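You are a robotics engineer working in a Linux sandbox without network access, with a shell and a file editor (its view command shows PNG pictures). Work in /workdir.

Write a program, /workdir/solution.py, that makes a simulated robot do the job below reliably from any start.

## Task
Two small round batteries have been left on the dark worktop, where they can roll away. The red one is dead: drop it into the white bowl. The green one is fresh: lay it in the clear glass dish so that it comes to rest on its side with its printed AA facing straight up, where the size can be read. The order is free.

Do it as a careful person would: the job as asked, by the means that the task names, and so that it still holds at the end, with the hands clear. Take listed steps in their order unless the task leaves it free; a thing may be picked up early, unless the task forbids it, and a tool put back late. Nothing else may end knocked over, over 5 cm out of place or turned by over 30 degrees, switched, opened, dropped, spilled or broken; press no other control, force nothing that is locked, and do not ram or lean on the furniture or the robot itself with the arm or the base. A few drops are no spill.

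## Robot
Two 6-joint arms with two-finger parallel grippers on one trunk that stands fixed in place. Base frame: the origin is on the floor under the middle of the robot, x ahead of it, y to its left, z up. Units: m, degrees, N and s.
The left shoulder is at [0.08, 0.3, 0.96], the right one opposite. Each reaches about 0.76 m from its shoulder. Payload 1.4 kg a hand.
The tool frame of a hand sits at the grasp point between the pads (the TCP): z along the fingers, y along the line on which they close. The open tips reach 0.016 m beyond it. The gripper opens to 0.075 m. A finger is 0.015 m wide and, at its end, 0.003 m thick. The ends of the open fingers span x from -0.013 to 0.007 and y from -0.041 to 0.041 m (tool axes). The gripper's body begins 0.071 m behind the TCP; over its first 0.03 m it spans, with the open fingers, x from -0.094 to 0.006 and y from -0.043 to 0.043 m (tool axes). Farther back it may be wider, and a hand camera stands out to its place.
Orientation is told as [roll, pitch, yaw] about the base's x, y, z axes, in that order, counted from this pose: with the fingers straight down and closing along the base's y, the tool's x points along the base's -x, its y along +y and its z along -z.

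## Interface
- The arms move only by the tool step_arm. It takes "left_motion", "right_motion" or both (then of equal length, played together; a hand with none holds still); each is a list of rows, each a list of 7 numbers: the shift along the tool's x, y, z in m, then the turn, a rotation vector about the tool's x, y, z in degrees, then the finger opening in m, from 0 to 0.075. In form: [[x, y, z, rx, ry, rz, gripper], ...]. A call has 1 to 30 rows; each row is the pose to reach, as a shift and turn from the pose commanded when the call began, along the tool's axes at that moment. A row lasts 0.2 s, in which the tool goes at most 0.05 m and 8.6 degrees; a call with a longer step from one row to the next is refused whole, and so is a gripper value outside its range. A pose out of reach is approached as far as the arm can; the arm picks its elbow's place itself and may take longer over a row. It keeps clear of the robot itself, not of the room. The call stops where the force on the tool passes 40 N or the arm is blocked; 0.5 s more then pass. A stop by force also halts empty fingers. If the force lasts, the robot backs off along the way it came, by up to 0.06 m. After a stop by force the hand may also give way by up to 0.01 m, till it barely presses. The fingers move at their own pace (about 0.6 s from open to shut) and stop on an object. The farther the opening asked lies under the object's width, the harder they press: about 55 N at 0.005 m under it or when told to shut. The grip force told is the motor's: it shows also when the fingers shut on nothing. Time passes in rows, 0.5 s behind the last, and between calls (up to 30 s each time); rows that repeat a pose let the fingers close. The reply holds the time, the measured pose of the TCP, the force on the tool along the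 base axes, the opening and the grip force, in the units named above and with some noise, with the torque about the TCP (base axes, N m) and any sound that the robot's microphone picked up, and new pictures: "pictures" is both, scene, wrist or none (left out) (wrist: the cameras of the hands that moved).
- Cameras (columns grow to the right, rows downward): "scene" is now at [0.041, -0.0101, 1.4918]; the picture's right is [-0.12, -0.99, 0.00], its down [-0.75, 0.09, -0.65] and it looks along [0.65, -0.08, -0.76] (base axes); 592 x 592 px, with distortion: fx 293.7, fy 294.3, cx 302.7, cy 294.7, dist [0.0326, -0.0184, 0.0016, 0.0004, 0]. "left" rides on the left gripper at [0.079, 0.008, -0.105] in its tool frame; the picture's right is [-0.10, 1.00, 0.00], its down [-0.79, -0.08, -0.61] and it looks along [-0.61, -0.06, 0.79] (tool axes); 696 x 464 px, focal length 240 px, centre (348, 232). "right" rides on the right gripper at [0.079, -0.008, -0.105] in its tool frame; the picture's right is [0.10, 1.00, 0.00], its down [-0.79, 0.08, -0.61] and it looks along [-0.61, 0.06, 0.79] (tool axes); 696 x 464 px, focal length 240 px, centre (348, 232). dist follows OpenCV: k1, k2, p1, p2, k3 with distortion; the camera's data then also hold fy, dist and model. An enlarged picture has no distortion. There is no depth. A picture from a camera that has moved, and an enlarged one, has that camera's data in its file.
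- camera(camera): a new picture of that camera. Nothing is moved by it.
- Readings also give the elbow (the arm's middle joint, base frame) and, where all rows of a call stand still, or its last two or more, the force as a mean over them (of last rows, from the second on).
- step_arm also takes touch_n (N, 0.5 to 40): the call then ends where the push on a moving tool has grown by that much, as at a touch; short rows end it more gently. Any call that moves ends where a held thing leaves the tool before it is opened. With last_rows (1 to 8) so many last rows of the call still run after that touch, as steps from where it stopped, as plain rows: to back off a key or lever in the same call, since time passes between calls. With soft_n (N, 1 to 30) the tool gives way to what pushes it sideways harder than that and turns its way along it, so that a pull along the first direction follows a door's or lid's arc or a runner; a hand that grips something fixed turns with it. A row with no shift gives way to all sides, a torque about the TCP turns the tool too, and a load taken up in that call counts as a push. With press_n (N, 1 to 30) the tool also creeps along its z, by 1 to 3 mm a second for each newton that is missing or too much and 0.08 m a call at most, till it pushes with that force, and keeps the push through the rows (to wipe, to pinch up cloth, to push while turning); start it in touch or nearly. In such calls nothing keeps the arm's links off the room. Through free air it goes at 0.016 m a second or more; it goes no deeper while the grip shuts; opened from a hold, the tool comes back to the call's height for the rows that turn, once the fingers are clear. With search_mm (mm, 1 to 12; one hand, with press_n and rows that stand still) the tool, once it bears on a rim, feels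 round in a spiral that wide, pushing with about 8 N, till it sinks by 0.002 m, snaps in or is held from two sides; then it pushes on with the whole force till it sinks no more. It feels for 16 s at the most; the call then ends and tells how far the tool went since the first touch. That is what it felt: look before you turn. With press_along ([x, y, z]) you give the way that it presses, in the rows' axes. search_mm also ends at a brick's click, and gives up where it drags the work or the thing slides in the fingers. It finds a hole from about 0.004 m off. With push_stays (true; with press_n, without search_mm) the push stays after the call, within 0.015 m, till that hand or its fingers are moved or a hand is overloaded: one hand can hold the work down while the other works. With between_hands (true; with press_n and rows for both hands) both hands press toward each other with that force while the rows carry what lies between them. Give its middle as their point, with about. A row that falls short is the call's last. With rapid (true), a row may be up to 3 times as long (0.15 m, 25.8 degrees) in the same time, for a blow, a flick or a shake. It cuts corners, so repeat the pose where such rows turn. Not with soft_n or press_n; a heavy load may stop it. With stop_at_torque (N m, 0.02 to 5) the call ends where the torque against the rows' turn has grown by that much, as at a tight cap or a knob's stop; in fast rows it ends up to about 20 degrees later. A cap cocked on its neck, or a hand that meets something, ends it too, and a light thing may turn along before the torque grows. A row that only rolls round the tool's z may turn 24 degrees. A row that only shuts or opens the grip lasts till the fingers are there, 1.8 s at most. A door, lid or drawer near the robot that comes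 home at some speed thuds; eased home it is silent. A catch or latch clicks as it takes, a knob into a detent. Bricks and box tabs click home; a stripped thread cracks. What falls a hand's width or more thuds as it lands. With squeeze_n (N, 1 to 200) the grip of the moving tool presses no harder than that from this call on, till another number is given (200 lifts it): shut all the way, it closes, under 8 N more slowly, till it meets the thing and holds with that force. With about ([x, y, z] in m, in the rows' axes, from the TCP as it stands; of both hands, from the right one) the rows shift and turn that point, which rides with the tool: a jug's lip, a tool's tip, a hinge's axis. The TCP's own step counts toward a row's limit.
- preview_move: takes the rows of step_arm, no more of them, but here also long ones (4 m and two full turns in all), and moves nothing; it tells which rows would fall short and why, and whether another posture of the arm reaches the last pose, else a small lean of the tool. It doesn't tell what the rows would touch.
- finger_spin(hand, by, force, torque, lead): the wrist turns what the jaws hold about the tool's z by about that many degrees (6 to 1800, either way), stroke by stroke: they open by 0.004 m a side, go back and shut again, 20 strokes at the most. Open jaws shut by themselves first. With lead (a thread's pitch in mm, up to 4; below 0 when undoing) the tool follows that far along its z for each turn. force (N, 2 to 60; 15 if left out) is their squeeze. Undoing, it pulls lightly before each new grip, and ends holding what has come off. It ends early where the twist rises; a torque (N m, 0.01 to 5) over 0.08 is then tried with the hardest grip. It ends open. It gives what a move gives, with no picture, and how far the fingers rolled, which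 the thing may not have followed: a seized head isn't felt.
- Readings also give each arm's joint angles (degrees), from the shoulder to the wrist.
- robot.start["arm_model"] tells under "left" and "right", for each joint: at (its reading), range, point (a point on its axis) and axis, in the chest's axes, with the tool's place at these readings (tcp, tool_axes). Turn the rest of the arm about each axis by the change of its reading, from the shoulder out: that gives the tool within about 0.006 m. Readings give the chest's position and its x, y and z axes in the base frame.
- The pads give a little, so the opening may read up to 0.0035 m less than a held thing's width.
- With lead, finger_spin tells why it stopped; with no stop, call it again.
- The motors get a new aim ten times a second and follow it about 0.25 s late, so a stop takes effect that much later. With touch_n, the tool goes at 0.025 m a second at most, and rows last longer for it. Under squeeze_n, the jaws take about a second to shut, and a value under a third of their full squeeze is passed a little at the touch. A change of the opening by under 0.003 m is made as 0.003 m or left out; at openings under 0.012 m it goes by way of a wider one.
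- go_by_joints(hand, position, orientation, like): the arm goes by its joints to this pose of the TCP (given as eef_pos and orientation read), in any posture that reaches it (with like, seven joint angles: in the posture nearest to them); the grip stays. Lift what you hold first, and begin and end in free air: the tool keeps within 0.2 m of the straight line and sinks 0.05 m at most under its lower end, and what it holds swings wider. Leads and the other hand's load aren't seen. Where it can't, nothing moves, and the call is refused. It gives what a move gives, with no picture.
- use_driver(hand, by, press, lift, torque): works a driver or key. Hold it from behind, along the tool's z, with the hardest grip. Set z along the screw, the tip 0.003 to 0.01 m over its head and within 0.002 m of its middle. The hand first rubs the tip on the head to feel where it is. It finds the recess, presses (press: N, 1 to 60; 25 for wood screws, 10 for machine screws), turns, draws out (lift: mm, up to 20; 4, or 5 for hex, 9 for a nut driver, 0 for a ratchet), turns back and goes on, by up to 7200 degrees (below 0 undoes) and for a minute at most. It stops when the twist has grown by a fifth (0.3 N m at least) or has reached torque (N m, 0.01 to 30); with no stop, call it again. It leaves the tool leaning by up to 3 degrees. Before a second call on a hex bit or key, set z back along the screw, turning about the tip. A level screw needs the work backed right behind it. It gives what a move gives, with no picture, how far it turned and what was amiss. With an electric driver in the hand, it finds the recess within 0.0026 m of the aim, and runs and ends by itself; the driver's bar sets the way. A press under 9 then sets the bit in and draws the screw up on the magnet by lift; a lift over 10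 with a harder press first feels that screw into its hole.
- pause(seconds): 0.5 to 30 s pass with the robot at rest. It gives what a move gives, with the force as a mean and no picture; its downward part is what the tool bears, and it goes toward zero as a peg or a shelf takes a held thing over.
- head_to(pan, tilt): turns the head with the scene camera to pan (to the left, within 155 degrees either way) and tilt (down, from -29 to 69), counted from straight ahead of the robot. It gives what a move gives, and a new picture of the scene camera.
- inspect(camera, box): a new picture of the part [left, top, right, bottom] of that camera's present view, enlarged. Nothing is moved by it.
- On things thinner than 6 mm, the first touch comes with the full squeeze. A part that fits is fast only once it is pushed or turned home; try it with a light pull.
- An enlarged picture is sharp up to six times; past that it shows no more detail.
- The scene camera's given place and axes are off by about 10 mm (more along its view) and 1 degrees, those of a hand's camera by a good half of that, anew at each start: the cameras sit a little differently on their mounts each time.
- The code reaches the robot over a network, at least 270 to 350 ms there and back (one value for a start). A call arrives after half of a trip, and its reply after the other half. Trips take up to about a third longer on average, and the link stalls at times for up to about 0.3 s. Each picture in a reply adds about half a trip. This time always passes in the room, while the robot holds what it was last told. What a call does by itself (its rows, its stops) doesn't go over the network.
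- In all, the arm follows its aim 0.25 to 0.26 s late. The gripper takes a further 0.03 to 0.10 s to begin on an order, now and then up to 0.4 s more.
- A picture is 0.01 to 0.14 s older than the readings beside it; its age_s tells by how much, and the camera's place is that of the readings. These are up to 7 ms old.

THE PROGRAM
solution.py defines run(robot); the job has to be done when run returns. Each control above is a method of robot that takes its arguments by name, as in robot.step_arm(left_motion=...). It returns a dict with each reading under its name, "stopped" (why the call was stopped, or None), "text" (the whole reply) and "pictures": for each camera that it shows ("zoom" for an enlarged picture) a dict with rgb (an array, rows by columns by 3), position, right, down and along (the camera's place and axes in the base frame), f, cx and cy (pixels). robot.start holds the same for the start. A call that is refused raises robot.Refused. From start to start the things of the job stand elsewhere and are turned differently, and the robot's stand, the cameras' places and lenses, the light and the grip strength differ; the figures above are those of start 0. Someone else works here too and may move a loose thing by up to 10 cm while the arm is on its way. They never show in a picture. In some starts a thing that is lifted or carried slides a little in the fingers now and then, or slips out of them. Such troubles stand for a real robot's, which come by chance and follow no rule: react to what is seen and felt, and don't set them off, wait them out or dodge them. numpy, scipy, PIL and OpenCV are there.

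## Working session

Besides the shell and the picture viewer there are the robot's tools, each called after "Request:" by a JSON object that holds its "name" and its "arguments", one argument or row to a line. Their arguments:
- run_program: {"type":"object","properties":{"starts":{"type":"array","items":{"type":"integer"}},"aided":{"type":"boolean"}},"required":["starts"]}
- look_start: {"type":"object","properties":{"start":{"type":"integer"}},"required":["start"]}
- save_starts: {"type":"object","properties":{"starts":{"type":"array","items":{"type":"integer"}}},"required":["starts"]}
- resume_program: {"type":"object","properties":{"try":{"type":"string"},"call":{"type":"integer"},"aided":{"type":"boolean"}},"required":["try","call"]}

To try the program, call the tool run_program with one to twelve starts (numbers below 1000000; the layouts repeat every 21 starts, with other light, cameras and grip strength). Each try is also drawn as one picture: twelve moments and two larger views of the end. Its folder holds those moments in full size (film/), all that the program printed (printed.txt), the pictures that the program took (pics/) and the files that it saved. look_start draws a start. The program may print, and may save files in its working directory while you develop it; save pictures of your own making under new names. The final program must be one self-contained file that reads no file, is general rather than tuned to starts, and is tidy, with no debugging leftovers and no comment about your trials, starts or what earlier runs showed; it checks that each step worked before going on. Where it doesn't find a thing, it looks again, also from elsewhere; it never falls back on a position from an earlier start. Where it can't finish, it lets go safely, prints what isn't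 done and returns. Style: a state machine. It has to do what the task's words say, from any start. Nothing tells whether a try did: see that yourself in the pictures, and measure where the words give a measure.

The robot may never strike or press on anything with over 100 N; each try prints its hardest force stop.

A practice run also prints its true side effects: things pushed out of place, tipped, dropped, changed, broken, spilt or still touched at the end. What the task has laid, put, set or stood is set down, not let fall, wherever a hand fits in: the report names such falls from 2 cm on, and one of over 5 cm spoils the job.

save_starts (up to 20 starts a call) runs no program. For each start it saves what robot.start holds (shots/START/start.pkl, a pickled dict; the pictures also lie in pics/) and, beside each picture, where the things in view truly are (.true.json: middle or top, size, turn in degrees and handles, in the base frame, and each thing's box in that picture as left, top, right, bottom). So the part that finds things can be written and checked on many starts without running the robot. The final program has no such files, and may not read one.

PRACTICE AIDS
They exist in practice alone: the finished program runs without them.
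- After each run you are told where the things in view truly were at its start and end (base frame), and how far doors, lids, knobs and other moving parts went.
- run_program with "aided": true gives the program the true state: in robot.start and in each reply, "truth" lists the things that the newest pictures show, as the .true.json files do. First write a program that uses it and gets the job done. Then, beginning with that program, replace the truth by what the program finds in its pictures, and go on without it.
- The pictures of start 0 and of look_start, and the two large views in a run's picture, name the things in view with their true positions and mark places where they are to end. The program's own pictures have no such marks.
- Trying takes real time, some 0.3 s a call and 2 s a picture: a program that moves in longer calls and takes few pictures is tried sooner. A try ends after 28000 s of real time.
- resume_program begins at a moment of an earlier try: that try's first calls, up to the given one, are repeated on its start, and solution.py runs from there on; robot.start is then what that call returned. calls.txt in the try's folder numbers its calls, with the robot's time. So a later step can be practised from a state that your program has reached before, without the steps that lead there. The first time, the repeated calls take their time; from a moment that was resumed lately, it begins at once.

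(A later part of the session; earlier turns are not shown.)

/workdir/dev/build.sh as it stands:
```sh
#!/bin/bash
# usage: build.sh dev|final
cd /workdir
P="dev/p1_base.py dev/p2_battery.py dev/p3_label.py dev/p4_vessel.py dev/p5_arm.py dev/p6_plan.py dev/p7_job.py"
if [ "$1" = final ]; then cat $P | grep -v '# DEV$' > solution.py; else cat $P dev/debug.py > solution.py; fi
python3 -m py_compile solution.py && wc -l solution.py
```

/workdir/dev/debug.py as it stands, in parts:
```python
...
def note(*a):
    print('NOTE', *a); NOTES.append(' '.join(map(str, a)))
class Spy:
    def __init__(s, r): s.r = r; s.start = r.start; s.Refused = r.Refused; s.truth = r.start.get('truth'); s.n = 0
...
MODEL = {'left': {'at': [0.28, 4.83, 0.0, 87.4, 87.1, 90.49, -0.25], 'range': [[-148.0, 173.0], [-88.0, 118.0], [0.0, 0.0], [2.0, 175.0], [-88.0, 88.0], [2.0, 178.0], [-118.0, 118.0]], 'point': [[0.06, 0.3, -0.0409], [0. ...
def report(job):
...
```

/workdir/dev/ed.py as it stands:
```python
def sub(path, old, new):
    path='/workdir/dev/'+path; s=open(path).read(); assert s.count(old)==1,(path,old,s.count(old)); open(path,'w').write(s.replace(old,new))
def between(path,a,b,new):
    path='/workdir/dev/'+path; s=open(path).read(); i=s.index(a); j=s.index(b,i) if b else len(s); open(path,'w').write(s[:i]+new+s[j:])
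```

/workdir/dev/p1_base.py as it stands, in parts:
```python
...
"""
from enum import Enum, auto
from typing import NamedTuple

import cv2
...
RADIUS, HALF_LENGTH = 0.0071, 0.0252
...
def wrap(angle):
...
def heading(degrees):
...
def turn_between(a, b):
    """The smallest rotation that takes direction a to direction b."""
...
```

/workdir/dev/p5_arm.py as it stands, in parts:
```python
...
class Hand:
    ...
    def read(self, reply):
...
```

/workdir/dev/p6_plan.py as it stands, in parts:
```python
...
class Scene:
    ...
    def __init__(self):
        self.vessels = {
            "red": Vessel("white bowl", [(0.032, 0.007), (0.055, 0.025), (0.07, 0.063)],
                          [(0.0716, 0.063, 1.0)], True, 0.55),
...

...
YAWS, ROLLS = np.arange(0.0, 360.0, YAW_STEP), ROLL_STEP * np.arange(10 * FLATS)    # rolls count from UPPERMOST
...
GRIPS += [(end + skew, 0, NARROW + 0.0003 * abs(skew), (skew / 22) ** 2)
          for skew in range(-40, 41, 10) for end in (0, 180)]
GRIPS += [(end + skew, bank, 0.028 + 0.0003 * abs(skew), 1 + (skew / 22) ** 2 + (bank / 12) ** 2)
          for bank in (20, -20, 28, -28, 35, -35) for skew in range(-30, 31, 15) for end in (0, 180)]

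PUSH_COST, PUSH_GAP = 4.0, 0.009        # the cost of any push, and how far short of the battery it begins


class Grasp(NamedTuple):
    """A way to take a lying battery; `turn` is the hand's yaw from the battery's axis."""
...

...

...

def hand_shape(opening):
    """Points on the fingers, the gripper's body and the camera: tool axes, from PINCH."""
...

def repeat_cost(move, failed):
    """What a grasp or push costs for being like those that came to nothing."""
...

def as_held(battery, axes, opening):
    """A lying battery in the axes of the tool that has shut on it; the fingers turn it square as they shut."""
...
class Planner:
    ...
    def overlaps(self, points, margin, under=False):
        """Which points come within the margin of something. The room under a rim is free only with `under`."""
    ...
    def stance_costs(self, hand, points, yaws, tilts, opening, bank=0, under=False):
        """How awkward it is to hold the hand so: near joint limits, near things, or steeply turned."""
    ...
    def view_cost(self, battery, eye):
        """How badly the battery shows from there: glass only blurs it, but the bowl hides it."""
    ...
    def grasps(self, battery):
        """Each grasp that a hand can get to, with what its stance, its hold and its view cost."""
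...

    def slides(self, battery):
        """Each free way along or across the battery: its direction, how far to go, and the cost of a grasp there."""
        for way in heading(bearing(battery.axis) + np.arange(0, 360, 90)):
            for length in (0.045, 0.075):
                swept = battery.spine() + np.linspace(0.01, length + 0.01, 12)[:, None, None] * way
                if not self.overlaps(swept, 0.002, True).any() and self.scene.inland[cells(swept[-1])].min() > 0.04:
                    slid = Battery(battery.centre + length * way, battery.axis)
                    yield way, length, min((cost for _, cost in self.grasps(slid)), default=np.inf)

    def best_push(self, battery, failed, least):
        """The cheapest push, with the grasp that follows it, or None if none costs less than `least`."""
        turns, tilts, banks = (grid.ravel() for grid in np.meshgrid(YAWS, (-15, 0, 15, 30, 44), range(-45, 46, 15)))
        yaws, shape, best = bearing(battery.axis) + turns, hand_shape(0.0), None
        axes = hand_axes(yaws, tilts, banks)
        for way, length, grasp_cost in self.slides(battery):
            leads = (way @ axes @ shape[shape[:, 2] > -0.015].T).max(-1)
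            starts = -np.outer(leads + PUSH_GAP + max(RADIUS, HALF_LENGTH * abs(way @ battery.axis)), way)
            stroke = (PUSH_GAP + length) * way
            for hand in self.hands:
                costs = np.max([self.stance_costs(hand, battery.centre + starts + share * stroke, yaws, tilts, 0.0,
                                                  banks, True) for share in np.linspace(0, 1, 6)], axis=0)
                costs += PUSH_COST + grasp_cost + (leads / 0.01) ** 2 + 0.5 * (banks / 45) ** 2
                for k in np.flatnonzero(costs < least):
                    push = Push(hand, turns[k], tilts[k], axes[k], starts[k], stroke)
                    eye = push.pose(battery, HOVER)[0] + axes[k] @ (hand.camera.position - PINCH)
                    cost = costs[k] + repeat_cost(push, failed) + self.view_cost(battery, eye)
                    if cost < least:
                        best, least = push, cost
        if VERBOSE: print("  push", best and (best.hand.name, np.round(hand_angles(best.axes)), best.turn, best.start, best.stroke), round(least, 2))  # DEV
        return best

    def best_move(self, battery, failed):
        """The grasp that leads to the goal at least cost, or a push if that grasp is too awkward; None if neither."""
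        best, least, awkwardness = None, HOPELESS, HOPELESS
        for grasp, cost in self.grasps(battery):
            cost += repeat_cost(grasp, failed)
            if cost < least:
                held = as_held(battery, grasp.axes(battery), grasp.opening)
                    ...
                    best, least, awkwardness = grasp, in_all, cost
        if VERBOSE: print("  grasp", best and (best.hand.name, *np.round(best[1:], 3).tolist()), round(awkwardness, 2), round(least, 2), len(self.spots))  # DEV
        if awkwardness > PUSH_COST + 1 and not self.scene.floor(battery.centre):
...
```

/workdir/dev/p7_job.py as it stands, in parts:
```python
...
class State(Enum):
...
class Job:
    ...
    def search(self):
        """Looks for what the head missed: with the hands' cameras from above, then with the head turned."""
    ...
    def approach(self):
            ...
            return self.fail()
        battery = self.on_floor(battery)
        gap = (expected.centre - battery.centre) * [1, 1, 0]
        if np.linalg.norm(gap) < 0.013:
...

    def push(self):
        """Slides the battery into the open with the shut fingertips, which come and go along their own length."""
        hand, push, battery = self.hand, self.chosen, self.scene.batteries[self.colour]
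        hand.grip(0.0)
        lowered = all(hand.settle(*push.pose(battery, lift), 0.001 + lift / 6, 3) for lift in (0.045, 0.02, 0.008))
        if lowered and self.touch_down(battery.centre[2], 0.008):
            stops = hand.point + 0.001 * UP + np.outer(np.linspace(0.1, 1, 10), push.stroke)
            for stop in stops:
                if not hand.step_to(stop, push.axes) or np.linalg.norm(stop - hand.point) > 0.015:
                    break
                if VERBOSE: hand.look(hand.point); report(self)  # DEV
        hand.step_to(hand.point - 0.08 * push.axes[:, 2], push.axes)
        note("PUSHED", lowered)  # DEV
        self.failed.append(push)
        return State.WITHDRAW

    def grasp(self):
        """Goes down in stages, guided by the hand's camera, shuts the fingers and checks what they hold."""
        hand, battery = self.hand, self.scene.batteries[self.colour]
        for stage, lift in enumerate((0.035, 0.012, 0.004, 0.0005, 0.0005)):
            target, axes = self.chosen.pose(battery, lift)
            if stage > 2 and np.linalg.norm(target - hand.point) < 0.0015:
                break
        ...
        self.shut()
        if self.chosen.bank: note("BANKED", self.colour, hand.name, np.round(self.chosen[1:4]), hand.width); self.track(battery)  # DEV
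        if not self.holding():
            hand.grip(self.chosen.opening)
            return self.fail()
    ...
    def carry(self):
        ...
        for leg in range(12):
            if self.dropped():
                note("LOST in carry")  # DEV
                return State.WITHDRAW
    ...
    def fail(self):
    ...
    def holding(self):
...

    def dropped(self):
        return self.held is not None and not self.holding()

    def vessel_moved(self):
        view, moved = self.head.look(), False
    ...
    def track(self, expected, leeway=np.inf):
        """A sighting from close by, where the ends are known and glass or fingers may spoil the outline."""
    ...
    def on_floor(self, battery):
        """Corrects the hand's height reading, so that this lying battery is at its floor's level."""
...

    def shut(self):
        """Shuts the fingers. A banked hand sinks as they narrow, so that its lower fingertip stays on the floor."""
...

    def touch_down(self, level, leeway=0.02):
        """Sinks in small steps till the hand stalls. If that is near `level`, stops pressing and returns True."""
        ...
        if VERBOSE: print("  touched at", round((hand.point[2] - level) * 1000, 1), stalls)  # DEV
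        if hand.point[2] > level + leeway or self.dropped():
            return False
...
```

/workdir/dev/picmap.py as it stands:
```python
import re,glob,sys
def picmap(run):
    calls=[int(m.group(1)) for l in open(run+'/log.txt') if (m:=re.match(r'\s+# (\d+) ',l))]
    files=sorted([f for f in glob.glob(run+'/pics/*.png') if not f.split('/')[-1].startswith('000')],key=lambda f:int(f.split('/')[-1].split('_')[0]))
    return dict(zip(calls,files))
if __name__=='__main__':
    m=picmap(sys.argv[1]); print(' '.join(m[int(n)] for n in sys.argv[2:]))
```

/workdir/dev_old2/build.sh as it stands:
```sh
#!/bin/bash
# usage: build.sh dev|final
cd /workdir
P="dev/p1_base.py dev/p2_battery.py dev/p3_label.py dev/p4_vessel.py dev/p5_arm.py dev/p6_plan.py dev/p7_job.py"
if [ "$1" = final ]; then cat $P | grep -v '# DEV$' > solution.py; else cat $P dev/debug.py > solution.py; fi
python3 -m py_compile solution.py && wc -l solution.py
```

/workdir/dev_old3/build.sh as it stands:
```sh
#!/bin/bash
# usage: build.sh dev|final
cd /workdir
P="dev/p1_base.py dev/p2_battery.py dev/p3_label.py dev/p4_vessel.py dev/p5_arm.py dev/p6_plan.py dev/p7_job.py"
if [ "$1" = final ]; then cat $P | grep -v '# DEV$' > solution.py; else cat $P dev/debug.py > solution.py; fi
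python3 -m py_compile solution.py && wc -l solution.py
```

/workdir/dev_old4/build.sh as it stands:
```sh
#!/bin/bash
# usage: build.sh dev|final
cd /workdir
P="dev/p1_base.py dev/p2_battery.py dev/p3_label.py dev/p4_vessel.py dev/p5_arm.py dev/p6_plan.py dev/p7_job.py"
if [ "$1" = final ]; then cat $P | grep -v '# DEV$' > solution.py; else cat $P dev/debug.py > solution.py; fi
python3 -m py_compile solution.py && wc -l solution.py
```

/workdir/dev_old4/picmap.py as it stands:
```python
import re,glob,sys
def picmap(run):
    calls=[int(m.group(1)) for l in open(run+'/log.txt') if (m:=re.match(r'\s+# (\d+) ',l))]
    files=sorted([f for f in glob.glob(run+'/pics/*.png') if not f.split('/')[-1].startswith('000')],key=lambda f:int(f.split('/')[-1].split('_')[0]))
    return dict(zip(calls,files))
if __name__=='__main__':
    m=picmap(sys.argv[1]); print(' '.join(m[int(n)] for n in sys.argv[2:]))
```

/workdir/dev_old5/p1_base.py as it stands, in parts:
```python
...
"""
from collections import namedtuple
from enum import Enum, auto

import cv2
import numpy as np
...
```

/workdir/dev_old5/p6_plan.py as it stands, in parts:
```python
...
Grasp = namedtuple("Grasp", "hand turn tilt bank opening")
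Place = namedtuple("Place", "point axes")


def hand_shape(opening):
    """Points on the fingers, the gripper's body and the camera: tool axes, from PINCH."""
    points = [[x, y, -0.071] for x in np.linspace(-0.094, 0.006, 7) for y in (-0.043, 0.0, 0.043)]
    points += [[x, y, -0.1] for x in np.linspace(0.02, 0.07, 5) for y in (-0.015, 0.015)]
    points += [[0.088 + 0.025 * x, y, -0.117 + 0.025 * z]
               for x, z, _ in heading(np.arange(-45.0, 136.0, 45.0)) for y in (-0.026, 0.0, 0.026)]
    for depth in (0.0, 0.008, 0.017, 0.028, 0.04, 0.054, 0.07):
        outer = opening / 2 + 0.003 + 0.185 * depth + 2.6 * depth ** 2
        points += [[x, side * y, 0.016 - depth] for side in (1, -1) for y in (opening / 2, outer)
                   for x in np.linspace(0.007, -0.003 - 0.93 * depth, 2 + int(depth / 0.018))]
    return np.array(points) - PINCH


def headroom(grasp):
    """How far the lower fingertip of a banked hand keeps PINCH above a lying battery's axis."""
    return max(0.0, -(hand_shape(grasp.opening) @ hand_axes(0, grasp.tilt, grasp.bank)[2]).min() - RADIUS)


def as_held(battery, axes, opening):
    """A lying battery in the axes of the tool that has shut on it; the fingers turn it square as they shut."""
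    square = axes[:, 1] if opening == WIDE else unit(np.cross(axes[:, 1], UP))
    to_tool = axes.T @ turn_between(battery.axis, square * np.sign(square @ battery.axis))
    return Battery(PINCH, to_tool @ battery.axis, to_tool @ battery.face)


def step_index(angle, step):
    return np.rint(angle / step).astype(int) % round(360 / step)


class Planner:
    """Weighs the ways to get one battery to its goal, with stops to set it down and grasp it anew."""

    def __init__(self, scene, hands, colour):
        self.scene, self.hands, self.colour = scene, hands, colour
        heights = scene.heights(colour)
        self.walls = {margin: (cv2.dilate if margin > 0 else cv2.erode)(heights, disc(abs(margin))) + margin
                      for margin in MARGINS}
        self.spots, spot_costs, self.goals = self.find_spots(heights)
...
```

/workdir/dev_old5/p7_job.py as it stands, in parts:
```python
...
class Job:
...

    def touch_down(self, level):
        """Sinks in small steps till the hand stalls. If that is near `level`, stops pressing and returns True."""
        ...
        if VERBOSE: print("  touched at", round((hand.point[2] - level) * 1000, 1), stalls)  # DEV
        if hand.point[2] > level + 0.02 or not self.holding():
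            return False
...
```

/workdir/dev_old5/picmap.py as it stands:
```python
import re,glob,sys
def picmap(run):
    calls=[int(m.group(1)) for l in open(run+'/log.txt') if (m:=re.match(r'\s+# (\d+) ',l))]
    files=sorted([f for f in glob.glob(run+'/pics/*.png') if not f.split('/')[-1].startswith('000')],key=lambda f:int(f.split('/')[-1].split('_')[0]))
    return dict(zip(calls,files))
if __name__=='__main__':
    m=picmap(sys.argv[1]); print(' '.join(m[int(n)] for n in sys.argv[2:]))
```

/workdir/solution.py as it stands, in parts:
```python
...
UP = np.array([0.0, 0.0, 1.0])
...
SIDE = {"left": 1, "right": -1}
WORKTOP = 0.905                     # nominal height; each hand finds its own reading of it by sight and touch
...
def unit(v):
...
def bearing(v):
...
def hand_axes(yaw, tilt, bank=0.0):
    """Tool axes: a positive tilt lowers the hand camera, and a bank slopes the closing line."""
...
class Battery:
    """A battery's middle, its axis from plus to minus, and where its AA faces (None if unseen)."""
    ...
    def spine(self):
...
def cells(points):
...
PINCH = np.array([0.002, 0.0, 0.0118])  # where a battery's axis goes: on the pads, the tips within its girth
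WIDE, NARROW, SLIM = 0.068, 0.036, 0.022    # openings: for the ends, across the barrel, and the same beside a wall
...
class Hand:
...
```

View /workdir/pics/a.png

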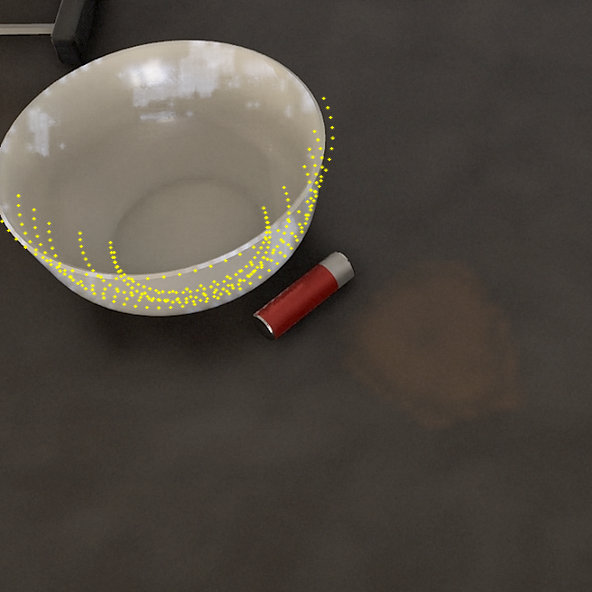

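```bash
cd /workdir; dev/build.sh dev; cat >> solution.py <<'EOF'

def run(robot):
    global VERBOSE
    VERBOSE = False
    pics = {n: robot.camera(camera=n)['pictures'][n] for n in SIDE}
    spy = Spy(robot); spy.start = {'arm_model': MODEL, 'chest position': [0, 0, 0.96], **robot.start, **robot.pause(seconds=0.5), 'pictures': pics}
    for name, target in (('left', (0.539, 0.203)), ('right', (0.549, -0.277))):
        hand = Hand(spy, name); hand.opening = 0.075
        way = unit(np.r_[target, 0] - hand.reach.base); p = np.r_[target, WORKTOP] - 0.15 * way
        hand.travel(p + 0.12 * UP, hand_axes(bearing(way), 46)); hand.travel(p + 0.03 * UP, hand_axes(bearing(way), 46))
        hand.look(np.r_[target, WORKTOP + 0.03]); hand.rise(WORKTOP + 0.12)
EOF
```

```text
1553 solution.py
```

Request:
{"name": "resume_program", "arguments": {
  "try": "028_start438",
  "call": 39,
  "aided": true
}}

```text
start 438: the program ran to its end; ended at 123 s after 11 calls; force stops 0; side effects: none; picture: runs/029_start438/film.png
truly, at the start (base frame, m): aa battery middle [0.48, -0.027, 0.912], turned 83.0 degrees; glass dish top [0.549, -0.277, 0.91], turned -21.0 degrees; aa battery middle [0.519, 0.071, 0.912], turned -131.0 degrees; bowl top [0.539, 0.203, 0.912], turned 159.0 degrees; glass dish middle [0.549, -0.277, 0.928], turned -21.0 degrees; white breakfast bowl middle [0.539, 0.203, 0.936], turned 159.0 degrees; coffee tally sheet middle [0.56, -0.475, 0.905], its own corners [[0.421, -0.375, 0.905], [0.429, -0.585, 0.905], [0.699, -0.575, 0.905], [0.691, -0.365, 0.906]], 100% lying open; pen middle [0.578, -0.449, 0.909], turned -165.0 degrees; oven temperature dial middle [0.369, 0.63, 0.805], turned to -0.0 degrees (shut 0.0, open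 260.0); mild coffee pod middle [0.667, -0.112, 0.922], turned 176.0 degrees; drip grid middle [0.723, -0.275, 0.925], turned -90.0 degrees; red onion middle [0.497, -0.667, 0.963], turned -50.0 degrees; cutlery drawer middle [0.618, -0.015, 0.792], slid to 0.0 (shut 0.0, open 0.44); mild coffee pod middle [0.666, -0.057, 0.922], turned 178.0 degrees; red onion middle [0.464, -0.712, 0.947], turned 155.0 degrees
truly, at the end (base frame, m): aa battery middle [0.48, -0.027, 0.912], turned 83.0 degrees; glass dish top [0.549, -0.277, 0.91], turned -21.0 degrees; aa battery middle [0.502, 0.144, 0.912], turned 139.0 degrees; bowl top [0.539, 0.203, 0.912], turned 159.0 degrees; glass dish middle [0.549, -0.277, 0.928], turned -21.0 degrees; white breakfast bowl middle [0.539, 0.203, 0.936], turned 159.0 degrees; pen middle [0.578, -0.449, 0.909], turned -165.0 degrees; coffee tally sheet middle [0.56, -0.475, 0.905], its own corners [[0.421, -0.375, 0.905], [0.429, -0.585, 0.905], [0.699, -0.575, 0.905], [0.691, -0.365, 0.906]], 100% lying open; mild coffee pod middle [0.667, -0.112, 0.922], turned 176.0 degrees; drip grid middle [0.723, -0.275, 0.925], turned -90.0 degrees; pod chamber lid middle [0.729, -0.275, 1.132], turned to -0.0 degrees (shut 0.0, open 85.0); mild coffee pod middle [0.666, -0.057, 0.922], turned 178.0 degrees; long coffee pod middle [0.724, -0.112, 0.922], turned 178.0 degrees; pod coffee machine middle [0.825, -0.275, 1.015], turned -90.0 degrees; long coffee pod middle [0.725, -0.058, 0.922], turned -177.0 degrees; cutlery drawer middle [0.618, -0.015, 0.792], slid to 0.0 (shut 0.0, open 0.44)
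truly, parts that move: oven temperature dial turns from 0 (shut) to 260 (open) degrees: -0 at the start, -0 to -0 on the way, -0 at the end; cutlery drawer slides from 0 (shut) to 440 (open) mm: 0 at the start, 0 to 0 on the way, 0 at the end; pod chamber lid turns from 0 (shut) to 85 (open) degrees: -0 at the start, -0 to -0 on the way, -0 at the end; small cup key slides from 0 (shut) to 3 (open) mm: -0 at the start, -0 to -0 on the way, -0 at the end
     # 3 inspect left
     # 7 inspect right
```

```bash
cd /workdir; P=runs/029_start438/pics; ls $P; python3 dev/mont.py 2 1.0 0.6 $(ls $P/*_zoom.png | tail -2); cat $(ls $P/*_zoom.json | tail -2)
```

```text
055_scene.json
055_scene.png
056_left.json
056_left.png
057_right.json
057_right.png
062_zoom.json
062_zoom.png
067_zoom.json
067_zoom.png
{"position": [0.2591, 0.2672, 0.9643], "right": [0.259, 0.9638, 0.0646], "down": [0.0884, -0.0903, 0.992], "along": [0.9619, -0.2512, -0.1085], "f": 719.7, "cx": 330.0, "cy": 227.5, "age_s": 0.11}{"position": [0.2616, -0.2973, 0.9624], "right": [-0.1079, 0.992, -0.065], "down": [0.0966, 0.0755, 0.9924], "along": [0.9894, 0.1008, -0.1039], "f": 719.7, "cx": 371.9, "cy": 227.5, "age_s": 0.118}
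```

View /workdir/pics/a.png

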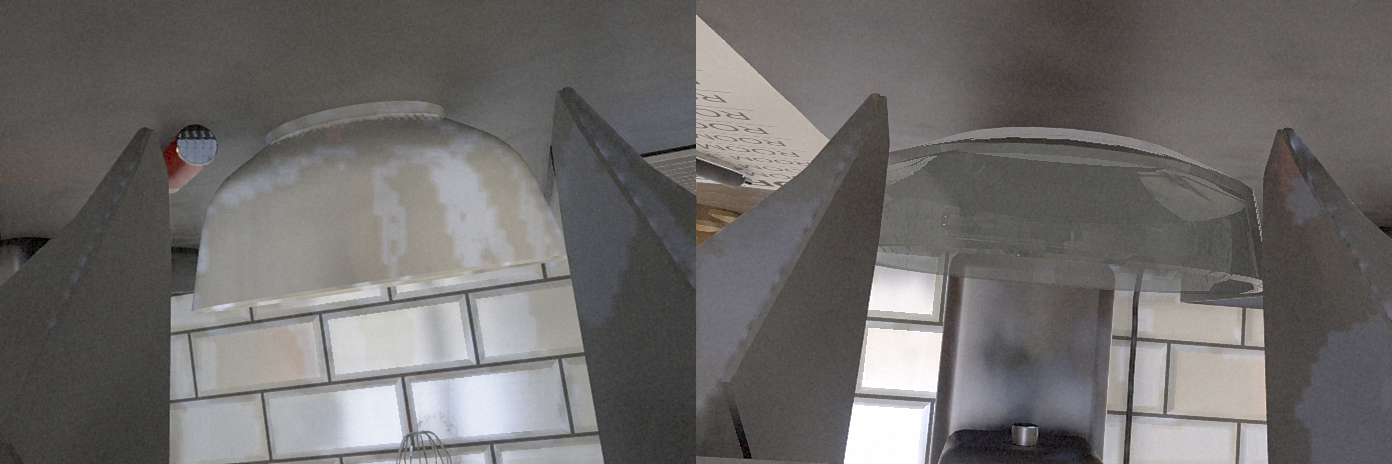

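```bash
cd /workdir/dev; cat > /tmp/e.py <<'EOF'
from ed import *
sub('p6_plan.py','[(0.032, 0.007), (0.055, 0.025), (0.07, 0.063)]','[(0.032, 0.007), (0.052, 0.018), (0.061, 0.034), (0.07, 0.063)]')
sub('p6_plan.py','''for end in (0, 180)]

PUSH_COST''','''for end in (0, 180)]
PUSH_COST''')
EOF
PYTHONPATH=. python3 /tmp/e.py; cd ..; dev/build.sh final; python3 dev/under_test.py | tail -5; dev/build.sh dev
```

```text
1482 solution.py
distance from bowl 0.06886847065254843 57.265889548236764
2.365299701690674 ('left', (np.float64(210.0), np.int64(30), array([[-0.8074,  0.1548,  0.5694],
       [ 0.4008,  0.8521,  0.3366],
       [-0.433 ,  0.5   , -0.75  ]]), array([ 0.0338, -0.0287, -0.    ]), array([-0.0641,  0.0543,  0.    ]), 0.036), array([-10.2997,  30.    ,  30.    ]))
[(array([-0.7627,  0.6468,  0.    ]), 0.045, np.float64(30.267883117243038)), (array([-0.7627,  0.6468,  0.    ]), 0.075, np.float64(2.6045347052477856)), (array([ 0.7627, -0.6468,  0.    ]), 0.045, np.float64(14.581906306135036)), (array([ 0.7627, -0.6468,  0.    ]), 0.075, np.float64(5.8807029758320315))]
1552 solution.py
```

Request:
{"name": "resume_program", "arguments": {
  "try": "028_start438",
  "call": 39,
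  "aided": true
}}

```text
start 438: the program ran to its end; ended at 837 s after 386 calls; force stops 0; side effects: none; picture: runs/030_start438/film.png
truly, at the start (base frame, m): aa battery middle [0.48, -0.027, 0.912], turned 83.0 degrees; glass dish top [0.549, -0.277, 0.91], turned -21.0 degrees; aa battery middle [0.519, 0.071, 0.912], turned -131.0 degrees; bowl top [0.539, 0.203, 0.912], turned 159.0 degrees; glass dish middle [0.549, -0.277, 0.928], turned -21.0 degrees; white breakfast bowl middle [0.539, 0.203, 0.936], turned 159.0 degrees; coffee tally sheet middle [0.56, -0.475, 0.905], its own corners [[0.421, -0.375, 0.905], [0.429, -0.585, 0.905], [0.699, -0.575, 0.905], [0.691, -0.365, 0.906]], 100% lying open; pen middle [0.578, -0.449, 0.909], turned -165.0 degrees; oven temperature dial middle [0.369, 0.63, 0.805], turned to -0.0 degrees (shut 0.0, open 260.0); mild coffee pod middle [0.667, -0.112, 0.922], turned 176.0 degrees; drip grid middle [0.723, -0.275, 0.925], turned -90.0 degrees; red onion middle [0.497, -0.667, 0.963], turned -50.0 degrees; cutlery drawer middle [0.618, -0.015, 0.792], slid to 0.0 (shut 0.0, open 0.44); mild coffee pod middle [0.666, -0.057, 0.922], turned 178.0 degrees; red onion middle [0.464, -0.712, 0.947], turned 155.0 degrees
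truly, at the end (base frame, m): aa battery middle [0.568, -0.269, 0.917], turned 90.0 degrees; glass dish top [0.549, -0.277, 0.91], turned -21.0 degrees; aa battery middle [0.545, 0.197, 0.919], turned 71.0 degrees; bowl top [0.539, 0.203, 0.912], turned 159.0 degrees; red onion middle [0.497, -0.667, 0.963], turned -50.0 degrees; coffee tally sheet middle [0.56, -0.475, 0.905], its own corners [[0.421, -0.375, 0.905], [0.429, -0.585, 0.905], [0.699, -0.575, 0.905], [0.691, -0.365, 0.906]], 100% lying open; oven temperature dial middle [0.369, 0.63, 0.805], turned to -0.0 degrees (shut 0.0, open 260.0); red onion middle [0.464, -0.712, 0.947], turned 155.0 degrees; pen middle [0.578, -0.449, 0.909], turned -165.0 degrees; glass dish middle [0.549, -0.277, 0.928], turned -21.0 degrees; red onion middle [0.463, -0.759, 0.986], turned -152.0 degrees; yellow onion middle [0.564, -0.669, 0.946], turned -81.0 degrees; red onion middle [0.525, -0.708, 0.938], turned -7.0 degrees; white breakfast bowl middle [0.539, 0.203, 0.936], turned 159.0 degrees; red onion middle [0.526, -0.744, 0.985], turned 141.0 degrees; red onion middle [0.498, -0.759, 0.937], turned -118.0 degrees
truly, parts that move: oven temperature dial turns from 0 (shut) to 260 (open) degrees: -0 at the start, -0 to -0 on the way, -0 at the end; cutlery drawer slides from 0 (shut) to 440 (open) mm: 0 at the start, 0 to 0 on the way, 0 at the end; pod chamber lid turns from 0 (shut) to 85 (open) degrees: -0 at the start, -0 to -0 on the way, -0 at the end; small cup key slides from 0 (shut) to 3 (open) mm: -0 at the start, -0 to -0 on the way, -0 at the end; pan drawer slides from 0 (shut) to 440 (open) mm: 0 at the start, 0 to 0 on the way, 0 at the end; large cup key slides from 0 (shut) to 3 (open) mm: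 -0 at the start, -0 to -0 on the way, -0 at the end
calls 383 plans 11 done True True roll 4.4 ['PUSHED True', 'PUSHED True', 'PUSHED True', 'PUSHED True', 'PUSHED True', 'PUSHED True']
```

```bash
cd /workdir; cat > dev/pushes.py <<'EOF'
import sys,re
L=open(sys.argv[1]+'/log.txt').read().splitlines()
state=None; out=[]
for i,l in enumerate(L):
    if l.startswith('=='): state=l.split()[1]
    if l.startswith(('  grasp','  push','NOTE','  touched')) and (state in ('PLAN','PUSH') or l.startswith('NOTE')): print(l.replace('np.float64','').replace('array','')[:200])
    if state=='PUSH' and len(sys.argv)>2 and re.match(r'    [lr] ',l): print('      ',re.search(r'\[.*?\]',l).group(0), l[l.rfind('['):], end='\n')
    if l.startswith('     fit') and state=='SURVEY' and 'red' in l: print(l[:70])
EOF
python3 dev/pushes.py runs/030_start438 | head -70
```

```text
     fit red [500.8 140.1 911.5] 139.8 0.008 0.98 False caps 2.09
  grasp None 32.0 32.0 23
  push ('left', ([-40.,  15.,  30.]), (180.0), ([ 0.032, -0.027, -0.   ]), ([-0.064,  0.054,  0.   ])) 16.97
  touched at -0.8 2
NOTE PUSHED True
     fit red [500.8 140.1 911.5] 139.7 0.008 0.98 False caps 2.6
  grasp None 32.0 32.0 24
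  push ('left', ([-25.,  15.,  30.]), (195.0), ([ 0.032, -0.027, -0.   ]), ([-0.064,  0.054,  0.   ])) 16.63
  touched at 3.9 2
NOTE PUSHED True
     fit red [500.  140.9 911.6] 141.9 0.007 0.96 False caps 2.08
  grasp None 32.0 32.0 23
  push ('right', ([-8., 15., 45.]), (210.0), ([ 0.032, -0.025, -0.   ]), ([-0.066,  0.052,  0.   ])) 15.12
     fit red [500.  140.9 911.6] 141.9 0.006 0.96 False caps 2.49
  grasp None 32.0 32.0 22
  push ('left', ([-8., 30., 30.]), (210.0), ([ 0.035, -0.027, -0.   ]), ([-0.066,  0.052,  0.   ])) 16.1
  touched at 5.0 5
NOTE PUSHED True
     fit red [500.  140.9 911.6] 141.8 0.006 0.96 False caps 2.27
  grasp None 32.0 32.0 22
  push ('right', ([ 7., 30., 45.]), (225.0), ([ 0.032, -0.025, -0.   ]), ([-0.066,  0.052,  0.   ])) 16.52
  touched at -2.1 2
NOTE PUSHED True
     fit red [475.8 172.4 911.1] 131.0 0.007 0.96 False caps 2.47
  grasp ('left', 170.0, 18.0, 0.0, 0.039) 19.66 20.02 26
  push ('left', ([-49.,   0.,  45.]), (180.0), ([ 0.026, -0.03 , -0.   ]), ([-0.055,  0.063,  0.   ])) 5.56
  touched at 6.7 5
NOTE PUSHED True
     fit red [475.8 172.4 911.1] 131.0 0.007 0.96 False caps 2.37
  grasp ('left', 170.0, 18.0, 0.0, 0.039) 19.67 20.02 26
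  push ('right', ([-49.,  -0.,  45.]), (180.0), ([ 0.026, -0.03 , -0.   ]), ([-0.055,  0.063,  0.   ])) 5.78
  touched at -2.8 2
NOTE PUSHED True
     fit red [426.  230.  910.7] 129.9 0.004 1.0 False caps 3.6
  grasp ('left', -90.0, 43.714, 0.0, 0.068) 3.28 3.65 26
  grasp ('right', -90.0, 23.143, 0.0, 0.068) 0.04 1.56 48
  grasp ('right', -90.0, 7.714, 0.0, 0.068) 0.0 0.31 48
```

```bash
cd /workdir; awk '/^== PUSH/{n++} n==1' runs/030_start438/log.txt | sed '/^== WITHDRAW/q' | grep -v " tv " | cut -c1-170 | head -90
```

```text
== PUSH red
      truth [0.48, -0.027, 0.912] 83.0 tilt 0 [0.905, 0.919]
      truth [0.502, 0.144, 0.912] 139.0 tilt 121 [0.903, 0.922]
    l 154.4 4 [ 495.6   93.6 1000.5] q [ 36.76  39.7   50.25  70.86 117.39 -12.13] lag [ 0.06 -0.17  1.23 -0.82  0.43 -0.06] play [ 1.  1. -1.  1.  1. -1.] [-2.2, 2.6, -2
    l 157.7 12 [506.  100.3 955.1] q [ 35.36  38.34  63.11  58.31 117.03 -13.71] lag [-0.27 -0.96  0.94 -0.66 -0.07 -0.11] play [-1. -1.  1. -1. -1. -1.] [-1.4, 1.1, -0.6
    l 160.7 11 [520.6 108.5 934. ] q [ 33.64  40.61  64.28  54.44 116.92 -15.16] lag [-0.25  0.6   0.71 -0.59 -0.24 -0.47] play [-1.  1.  1. -1. -1. -1.] [-1.0, -1.3, 1.3
    l 162.7 6 [528.2 110.1 920.7] q [ 33.03  42.25  64.59  52.25 116.73 -16.27] lag [-0.39  0.6   0.78 -0.58 -0.48 -0.54] play [-1.  1.  1. -1. -1. -1.] [-0.9, -0.1, 1.6]
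    l 164.0 2 [528.  110.2 918.5] q [ 33.04  42.33  64.95  51.91 116.76 -16.27] lag [-0.4   0.58  0.88 -0.76 -0.51 -0.54] play [-1.  1.  1. -1. -1. -1.] [-1.1, -0.4, 1.7]
    l 165.2 2 [528.6 110.5 916.1] q [ 32.96  42.35  65.46  51.24 116.7  -16.34] lag [-0.33  0.61  0.84 -0.62 -0.46 -0.47] play [-1.  1.  1. -1. -1. -1.] [-0.4, 0.2, 2.6] 
    l 166.4 2 [528.6 110.8 914.4] q [ 32.94  42.44  65.7   51.   116.72 -16.37] lag [-0.3   0.6   1.05 -0.9  -0.48 -0.44] play [-1.  1.  1. -1. -1. -1.] [-0.8, -0.5, 1.9]
    l 167.8 2 [529.1 110.7 911.4] q [ 32.92  42.63  66.06  50.44 116.71 -16.39] lag [-0.28  0.48  1.14 -0.86 -0.47 -0.42] play [-1.  1.  1. -1. -1. -1.] [0.6, -0.7, 3.9] 
    l 169.0 2 [529.1 110.7 911.4] q [ 32.95  42.62  66.13  50.36 116.82 -16.38] lag [-0.31  0.57  1.5  -1.3  -0.58 -0.43] play [-1.  1.  1. -1. -1. -1.] [0.5, -1.7, 4.1] 
    l 170.2 2 [529.2 110.7 911.3] q [ 32.94  42.65  66.11  50.35 116.82 -16.38] lag [-0.31  0.63  1.95 -1.8  -0.57 -0.43] play [-1.  1.  1. -1. -1. -1.] [3.0, -3.5, 5.4] 
  touched at -0.8 2
    l 172.1 5 [528.7 109.9 913.5] q [ 33.06  42.66  65.58  50.97 116.85 -16.37] lag [-0.12 -0.01  0.53 -0.62 -0.03 -0.01] play [ 1.  -0.  -1.   1.   0.4  0.4] [-2.6, 2.2,
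    l 173.5 3 [527.2 111.4 912.2] q [ 32.82  40.66  69.29  47.89 116.19 -16.55] lag [-0.43 -0.9   1.2   0.02 -0.34  0.13] play [-1.  -1.   1.  -1.  -1.   0.3] [5.3, -4.9,
     # 25 inspect left
      truth [0.48, -0.027, 0.912] 83.0 tilt 0 [0.905, 0.919]
      truth [0.502, 0.144, 0.912] 139.0 tilt 121 [0.903, 0.922]
    l 176.1 7 [512.7 125.5 912.1] q [ 32.45  38.07  73.39  48.64 116.47 -16.84] lag [-0.34 -0.86  0.65  0.46  0.44 -0.17] play [-1. -1.  1.  1.  1. -1.] [2.9, -1.6, -1.1]
     # 27 inspect left
      truth [0.48, -0.027, 0.912] 83.0 tilt 0 [0.905, 0.919]
      truth [0.502, 0.144, 0.912] 139.0 tilt 121 [0.903, 0.922]
    l 177.8 2 [511.3 128.4 915.3] q [ 32.25  36.44  75.48  47.2  116.5  -16.89] lag [-0.17 -1.28  1.39 -1.18  0.41 -0.09] play [-1.  -1.   1.  -1.   1.  -0.9] [5.0, -3.7,
     # 29 inspect left
      truth [0.48, -0.027, 0.912] 83.0 tilt 0 [0.905, 0.919]
      truth [0.502, 0.144, 0.912] 139.0 tilt 121 [0.903, 0.922]
    l 179.8 4 [503.4 132.  914.9] q [ 32.24  33.84  79.69  45.1  116.02 -16.9 ] lag [-0.19 -1.07  1.09 -0.89 -0.05 -0.28] play [-1. -1.  1. -1. -1. -1.] [3.8, -4.3, 0.1] 
     # 31 inspect left
      truth [0.48, -0.027, 0.912] 83.0 tilt 0 [0.905, 0.919]
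      truth [0.502, 0.144, 0.912] 139.0 tilt 121 [0.903, 0.922]
    l 181.9 4 [497.7 140.1 915. ] q [ 31.98  31.98  82.84  43.86 116.6  -17.3 ] lag [-0.08 -1.    0.84 -0.65  0.41 -0.16] play [-1. -1.  1. -1.  1. -1.] [6.1, -4.0, 1.1] 
     # 33 inspect left
      truth [0.48, -0.027, 0.912] 83.0 tilt 0 [0.905, 0.919]
      truth [0.502, 0.144, 0.912] 139.0 tilt 121 [0.903, 0.922]
    l 183.8 3 [490.5 142.8 916.4] q [ 31.93  30.09  85.18  43.43 115.82 -17.45] lag [-0.12 -0.95  1.18 -1.09  0.01 -0.04] play [-1. -1.  1. -1. -1. -1.] [3.9, -3.0, -0.1]
     # 35 inspect left
      truth [0.48, -0.027, 0.912] 83.0 tilt 0 [0.905, 0.919]
      truth [0.502, 0.144, 0.912] 139.0 tilt 121 [0.903, 0.922]
    l 185.9 4 [484.5 148.6 915.6] q [ 31.9   28.24  88.43  41.77 116.39 -17.45] lag [-0.23 -0.93  1.16 -0.95  0.62 -0.06] play [-1. -1.  1. -1.  1. -1.] [3.3, -2.7, -0.6]
     # 37 inspect left
      truth [0.48, -0.027, 0.912] 83.0 tilt 0 [0.905, 0.919]
      truth [0.502, 0.144, 0.912] 139.0 tilt 121 [0.903, 0.922]
    l 188.0 4 [476.6 154.1 914.2] q [ 31.78  26.16  91.81  40.4  116.21 -17.67] lag [-0.35 -0.66  0.53 -0.42 -0.18 -0.05] play [-1. -1.  1. -1. -1. -1.] [3.9, -4.9, 0.1] 
     # 39 inspect left
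      truth [0.48, -0.027, 0.912] 83.0 tilt 0 [0.905, 0.919]
      truth [0.502, 0.144, 0.912] 139.0 tilt 121 [0.903, 0.922]
    l 190.0 4 [473.  159.7 915.6] q [ 31.3   24.85  93.34  40.13 115.92 -17.92] lag [-0.26 -0.91  1.01 -0.56 -0.05 -0.03] play [-1. -1.  1. -1. -1. -1.] [3.8, -3.3, 0.6] 
     # 41 inspect left
      truth [0.48, -0.027, 0.912] 83.0 tilt 0 [0.905, 0.919]
      truth [0.502, 0.144, 0.912] 139.0 tilt 121 [0.903, 0.922]
    l 192.2 4 [464.5 168.3 915.1] q [ 31.13  22.71  96.73  39.03 116.47 -18.12] lag [-0.2  -0.78  0.66 -0.5   0.27 -0.08] play [-1. -1.  1. -1.  1. -1.] [3.5, -3.5, 0.1] 
     # 43 inspect left
      truth [0.48, -0.027, 0.912] 83.0 tilt 0 [0.905, 0.919]
      truth [0.502, 0.144, 0.912] 139.0 tilt 121 [0.903, 0.922]
    l 197.8 22 [422.4 153.2 981.6] q [ 36.24  15.32  90.77  55.11 117.5  -12.52] lag [ 0.26 -0.79 -0.02  0.06  0.6   0.43] play [ 1. -1. -1.  1.  1.  1.] [-0.5, 1.6, -2.0
NOTE PUSHED True
== WITHDRAW red
```

```bash
cd /workdir; python3 dev/mont.py 4 0.45 0.7 $(python3 dev/picmap.py runs/030_start438 14 25 27 29 31 33 37 41 2>/dev/null || true) 2>&1 | tail -1; python3 - <<'EOF'
import re,glob
L=open('/workdir/runs/030_start438/log.txt').read().splitlines()
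print([l.strip() for l in L if re.match(r'\s+# \d+ ',l)][:14])
print(sorted(glob.glob('/workdir/runs/030_start438/pics/*.png'))[:3], [f.split('/')[-1] for f in sorted(glob.glob('/workdir/runs/030_start438/pics/*.png'))][:45])
EOF
sed -n '1,/^== PUSH/p' runs/030_start438/log.txt | grep -E "calibrate|offset|fit" | cut -c1-150
```

```text
ValueError: max() iterable argument is empty
['# 2 inspect left', '# 5 inspect right', '# 7 head_to None', '# 8 inspect scene', '# 9 inspect scene', '# 11 camera scene', '# 12 inspect left', '# 25 inspect left', '# 27 inspect left', '# 29 inspect left', '# 31 inspect left', '# 33 inspect left', '# 35 inspect left', '# 37 inspect left']
['/workdir/runs/030_start438/pics/056_scene.png', '/workdir/runs/030_start438/pics/057_left.png', '/workdir/runs/030_start438/pics/058_right.png'] ['056_scene.png', '057_left.png', '058_right.png', '062_zoom.png', '066_zoom.png', '069_scene.png', '070_zoom.png', '072_zoom.png', '075_scene.png', '076_zoom.png', '091_zoom.png', '094_zoom.png', '096_zoom.png', '098_zoom.png', '100_zoom.png', '102_zoom.png', '105_zoom.png', '107_zoom.png', '109_zoom.png', '111_zoom.png', '116_scene.png', '117_zoom.png', '118_zoom.png', '121_scene.png', '122_zoom.png', '136_zoom.png', '139_zoom.png', '141_zoom.png', '143_zoom.png', '145_zoom.png', '147_zoom.png', '149_zoom.png', '151_zoom.png', '154_zoom.png', '156_zoom.png', '161_scene.png', '162_zoom.png', '163_zoom.png', '167_scene.png', '168_zoom.png', '172_scene.png', '173_zoom.png', '174_zoom.png', '176_scene.png', '177_zoom.png']
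  calibrate left [-9.  -6.2  0.7] 0.841964779891065
  calibrate right [-8.6 -2.  -3.1] 0.8891758287189329
     fit red [500.8 140.1 911.5] 139.8 0.008 0.98 False caps 2.09
     fit green [480.8 -30.9 911. ] 83.6 -0.001 0.93 False caps 2.74
     fit red [492.7 140.2 905.2] 143.9 0.053 0.95 False caps 2.28
  offset left [0.    0.    0.007]
  offset left [ 0.008 -0.     0.007]
```

```bash
cd /workdir; P=runs/030_start438/pics; python3 dev/mont.py 4 0.45 0.7 $P/{076,091,094,096,098,100,105,109}_zoom.png
```

```text
(no output)
```

View /workdir/pics/a.png

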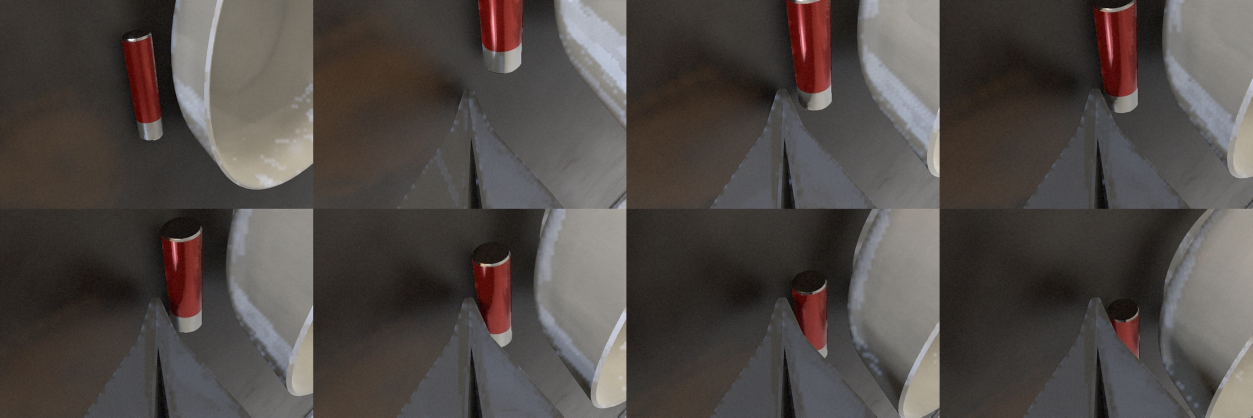

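```bash
cd /workdir/dev; cat > /tmp/e.py <<'EOF'
from ed import *
sub('p1_base.py','from enum import Enum, auto\nfrom typing import NamedTuple\n','from collections import namedtuple\nfrom dataclasses import dataclass\nfrom enum import Enum, auto\n')
between('p6_plan.py','class Grasp(NamedTuple):','def hand_shape(opening):','''Place = namedtuple("Place", "point axes")


@dataclass
class Move:
    """How a hand comes to a lying battery; `turn` is the hand's yaw from the battery's axis."""
    hand: Hand
    turn: float
    tilt: float
    bank: float
    opening: float

    def axes(self, battery):
        return hand_axes(bearing(battery.axis) + self.turn, self.tilt, self.bank)

    def headroom(self):
        """How far the lower fingertip of a banked hand keeps PINCH above the battery's axis."""
        return max(0.0, -(hand_shape(self.opening) @ hand_axes(0, self.tilt, self.bank)[2]).min() - RADIUS)

    def repeat_cost(self, failed):
        """What the move costs for being like those that came to nothing."""
        return sum(old.hand is self.hand and old.turn == self.turn and abs(old.tilt - self.tilt) < 12
                   for old in failed) ** 1.5


class Grasp(Move):
    """Takes the battery by its middle."""

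    def pose(self, battery, lift):
        """The point and tool axes `lift` above the grasp; the way down is square to the closing line."""
        axes = self.axes(battery)
        upward = UP - axes[2, 1] * axes[:, 1]
        if self.opening == WIDE:
            axes = turn_between(axes[:, 1], battery.axis * np.sign(battery.axis @ axes[:, 1])) @ axes
        return battery.centre + (lift + self.headroom()) * upward / upward[2], axes


@dataclass
class Push(Move):
    """Slides the battery by `length` at the angle `swing` to its axis, from `back` behind its middle."""
    swing: float
    back: float
    length: float

    def way(self, battery):
        return heading(bearing(battery.axis) + self.swing)

    def pose(self, battery, lift):
        """The point and tool axes `lift` above the start; the way down is along the fingers."""
        axes, start = self.axes(battery), battery.centre - self.back * self.way(battery)
        return start + (lift + self.headroom()) * axes[:, 2] / axes[2, 2], axes


''')
sub('p6_plan.py','''it begins


Place =''','''it begins

Place =''')
between('p6_plan.py','def repeat_cost(move, failed):','def as_held(','')
sub('p6_plan.py','cost += repeat_cost(grasp, failed)','cost += grasp.repeat_cost(failed)')
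between('p6_plan.py','    def slides(self','    def best_move(self','''    def slides(self, battery):
        """Each free way along or across the battery: its angle, its length and the cost of a grasp at its end."""
        for swing in range(0, 360, 90):
            way = heading(bearing(battery.axis) + swing)
            for length in (0.045, 0.065, 0.085):
                swept = battery.spine() + np.linspace(0.01, length + 0.01, 12)[:, None, None] * way
                if not self.overlaps(swept, 0.002, True).any() and self.scene.inland[cells(swept[-1])].min() > 0.04:
                    slid = Battery(battery.centre + length * way, battery.axis)
                    yield swing, length, min((cost for _, cost in self.grasps(slid)), default=np.inf)

    def best_push(self, battery, failed, least):
        """The cheapest push, with the grasp that follows it, or None if none costs less than `least`.

        Fingers that overhang the battery are apt to ride over it, and those that push away from the camera hide it.
        """
        turns, tilts, banks = (grid.ravel() for grid in np.meshgrid(YAWS, (-15, 0, 15, 30, 44), range(-45, 46, 15)))
        yaws, shape, best = bearing(battery.axis) + turns, hand_shape(0.0), None
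        axes = hand_axes(yaws, tilts, banks)
        for swing, length, grasp_cost in self.slides(battery):
            way = heading(bearing(battery.axis) + swing)
            overhangs = (way @ axes @ shape[shape[:, 2] > -0.015].T).max(-1)
            backs = overhangs + PUSH_GAP + (RADIUS if swing % 180 else HALF_LENGTH)
            stops = battery.centre + (np.linspace(0, PUSH_GAP + length, 6)[:, None] - backs)[..., None] * way
            for hand in self.hands:
                costs = np.max([self.stance_costs(hand, stop, yaws, tilts, 0.0, banks, True) for stop in stops], 0)
                costs += (PUSH_COST + grasp_cost + 10 * length + (overhangs / 0.012) ** 2 + 0.5 * (banks / 45) ** 2
                          + (np.abs(wrap(turns - swing)) < 40))
                for k in np.flatnonzero(costs < least):
                    push = Push(hand, turns[k], tilts[k], banks[k], 0.0, swing, backs[k], length)
                    eye = push.pose(battery, 0.02)[0] + axes[k] @ (hand.camera.position - PINCH)
                    cost = costs[k] + push.repeat_cost(failed) + self.view_cost(battery, eye)
                    if cost < least:
                        best, least = push, cost
        if VERBOSE: print("  push", show(best), round(least, 2))  # DEV
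        return best

''')
sub('p6_plan.py','''best and (best.hand.name, *np.round(best[1:], 3).tolist()), round(awk''','''show(best), round(awk''')
between('p7_job.py','    def push(self):','        battery = self.on_floor(battery)\n        yaw, tilt','''    def push(self):
        """Slides the battery into the open with the shut fingertips, which come and go along their own length."""
        hand, push = self.hand, self.chosen
        battery = self.descend(0.0)
        if battery:
            start, axes = push.pose(battery, 0.0005)
            start[2] = max(start[2], hand.point[2])
            for stop in start + np.outer(np.linspace(0.1, 1, 10), (PUSH_GAP + push.length) * push.way(battery)):
                if not hand.step_to(stop, axes) or np.linalg.norm(stop - hand.point) > 0.015:
                    break
                if VERBOSE: hand.look(hand.point); report(self)  # DEV
        hand.step_to(hand.point - 0.08 * hand.axes[:, 2], hand.axes)
        note("PUSHED", battery is not None)  # DEV
        self.failed.append(push)
        return State.WITHDRAW

    def grasp(self):
        """Goes down, shuts the fingers and checks what they hold."""
        hand, battery = self.hand, self.descend(0.3)
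        if not battery:
            return self.fail()
''')
sub('p7_job.py','''    def shut(self):''','''    def descend(self, least_quality):
        """Goes down in stages, guided by the hand's camera. Returns the battery as last seen.

        Returns None if the way is barred, or the battery has shifted, or it shows too poorly on the way.
        """
        hand, battery = self.hand, self.scene.batteries[self.colour]
        for stage, lift in enumerate((0.035, 0.012, 0.004, 0.0005, 0.0005)):
            target, axes = self.chosen.pose(battery, lift)
            if stage > 2 and np.linalg.norm(target - hand.point) < 0.0015:
                break
            if not hand.settle(target, axes, 0.001 + lift / 6, 3) or hand.point[2] > target[2] + 0.006 + lift / 2:
                return None
            seen, quality = self.track(battery, 0.002)
            shifted = seen and (np.linalg.norm(seen.centre - battery.centre) > 0.012 or seen.axis @ battery.axis < 0.95)
            if shifted or (lift > 0.01 and quality < least_quality):
                if VERBOSE: print("  lost sight", shifted, quality, lift)  # DEV
                return None
            battery = seen or battery
            if VERBOSE: print("  in tool", np.round(hand.axes.T @ (battery.centre - hand.point) * 1000, 1), seen is not None)  # DEV
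        return battery

    def shut(self):''')
sub('p7_job.py','def touch_down(self, level, leeway=0.02):','def touch_down(self, level):')
sub('p7_job.py','level + leeway or self.dropped():','level + 0.02 or not self.holding():')
sub('p7_job.py','''            if self.dropped():
                return False''','''            if not self.holding():
                return False''')
sub('p7_job.py','''    def dropped(self):
        return self.held is not None and not self.holding()

''','')
s=open('p7_job.py').read().replace('if self.dropped():','if not self.holding():').replace('np.round(self.chosen[1:4])','show(self.chosen)'); open('p7_job.py','w').write(s)
sub('debug.py','class Spy:','''def show(m): return m and (type(m).__name__, m.hand.name, *[round(float(v), 3) for v in list(vars(m).values())[1:]])
class Spy:''')
EOF
PYTHONPATH=. python3 /tmp/e.py; cd ..; dev/build.sh final; awk 'length>120' solution.py; sed -i 's/print(time.time()-t0, m and .*; print(list/print(time.time()-t0, m); print(list/' dev/under_test.py; python3 dev/under_test.py | tail -2; dev/build.sh dev
```

```text
1497 solution.py
3.113124132156372 Push(hand=<__main__.Hand object at 0x7f0506a44050>, turn=np.float64(180.0), tilt=np.int64(15), bank=np.int64(30), opening=0.0, swing=0, back=np.float64(0.04234251290875761), length=0.085)
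[(0, 0.045, np.float64(30.267883117243038)), (0, 0.065, np.float64(5.080362539373148)), (0, 0.085, np.float64(1.021757530923525)), (180, 0.045, np.float64(14.581906306135036)), (180, 0.065, np.float64(6.4546232363818685)), (180, 0.085, np.float64(4.266491641469554))]
1569 solution.py
```

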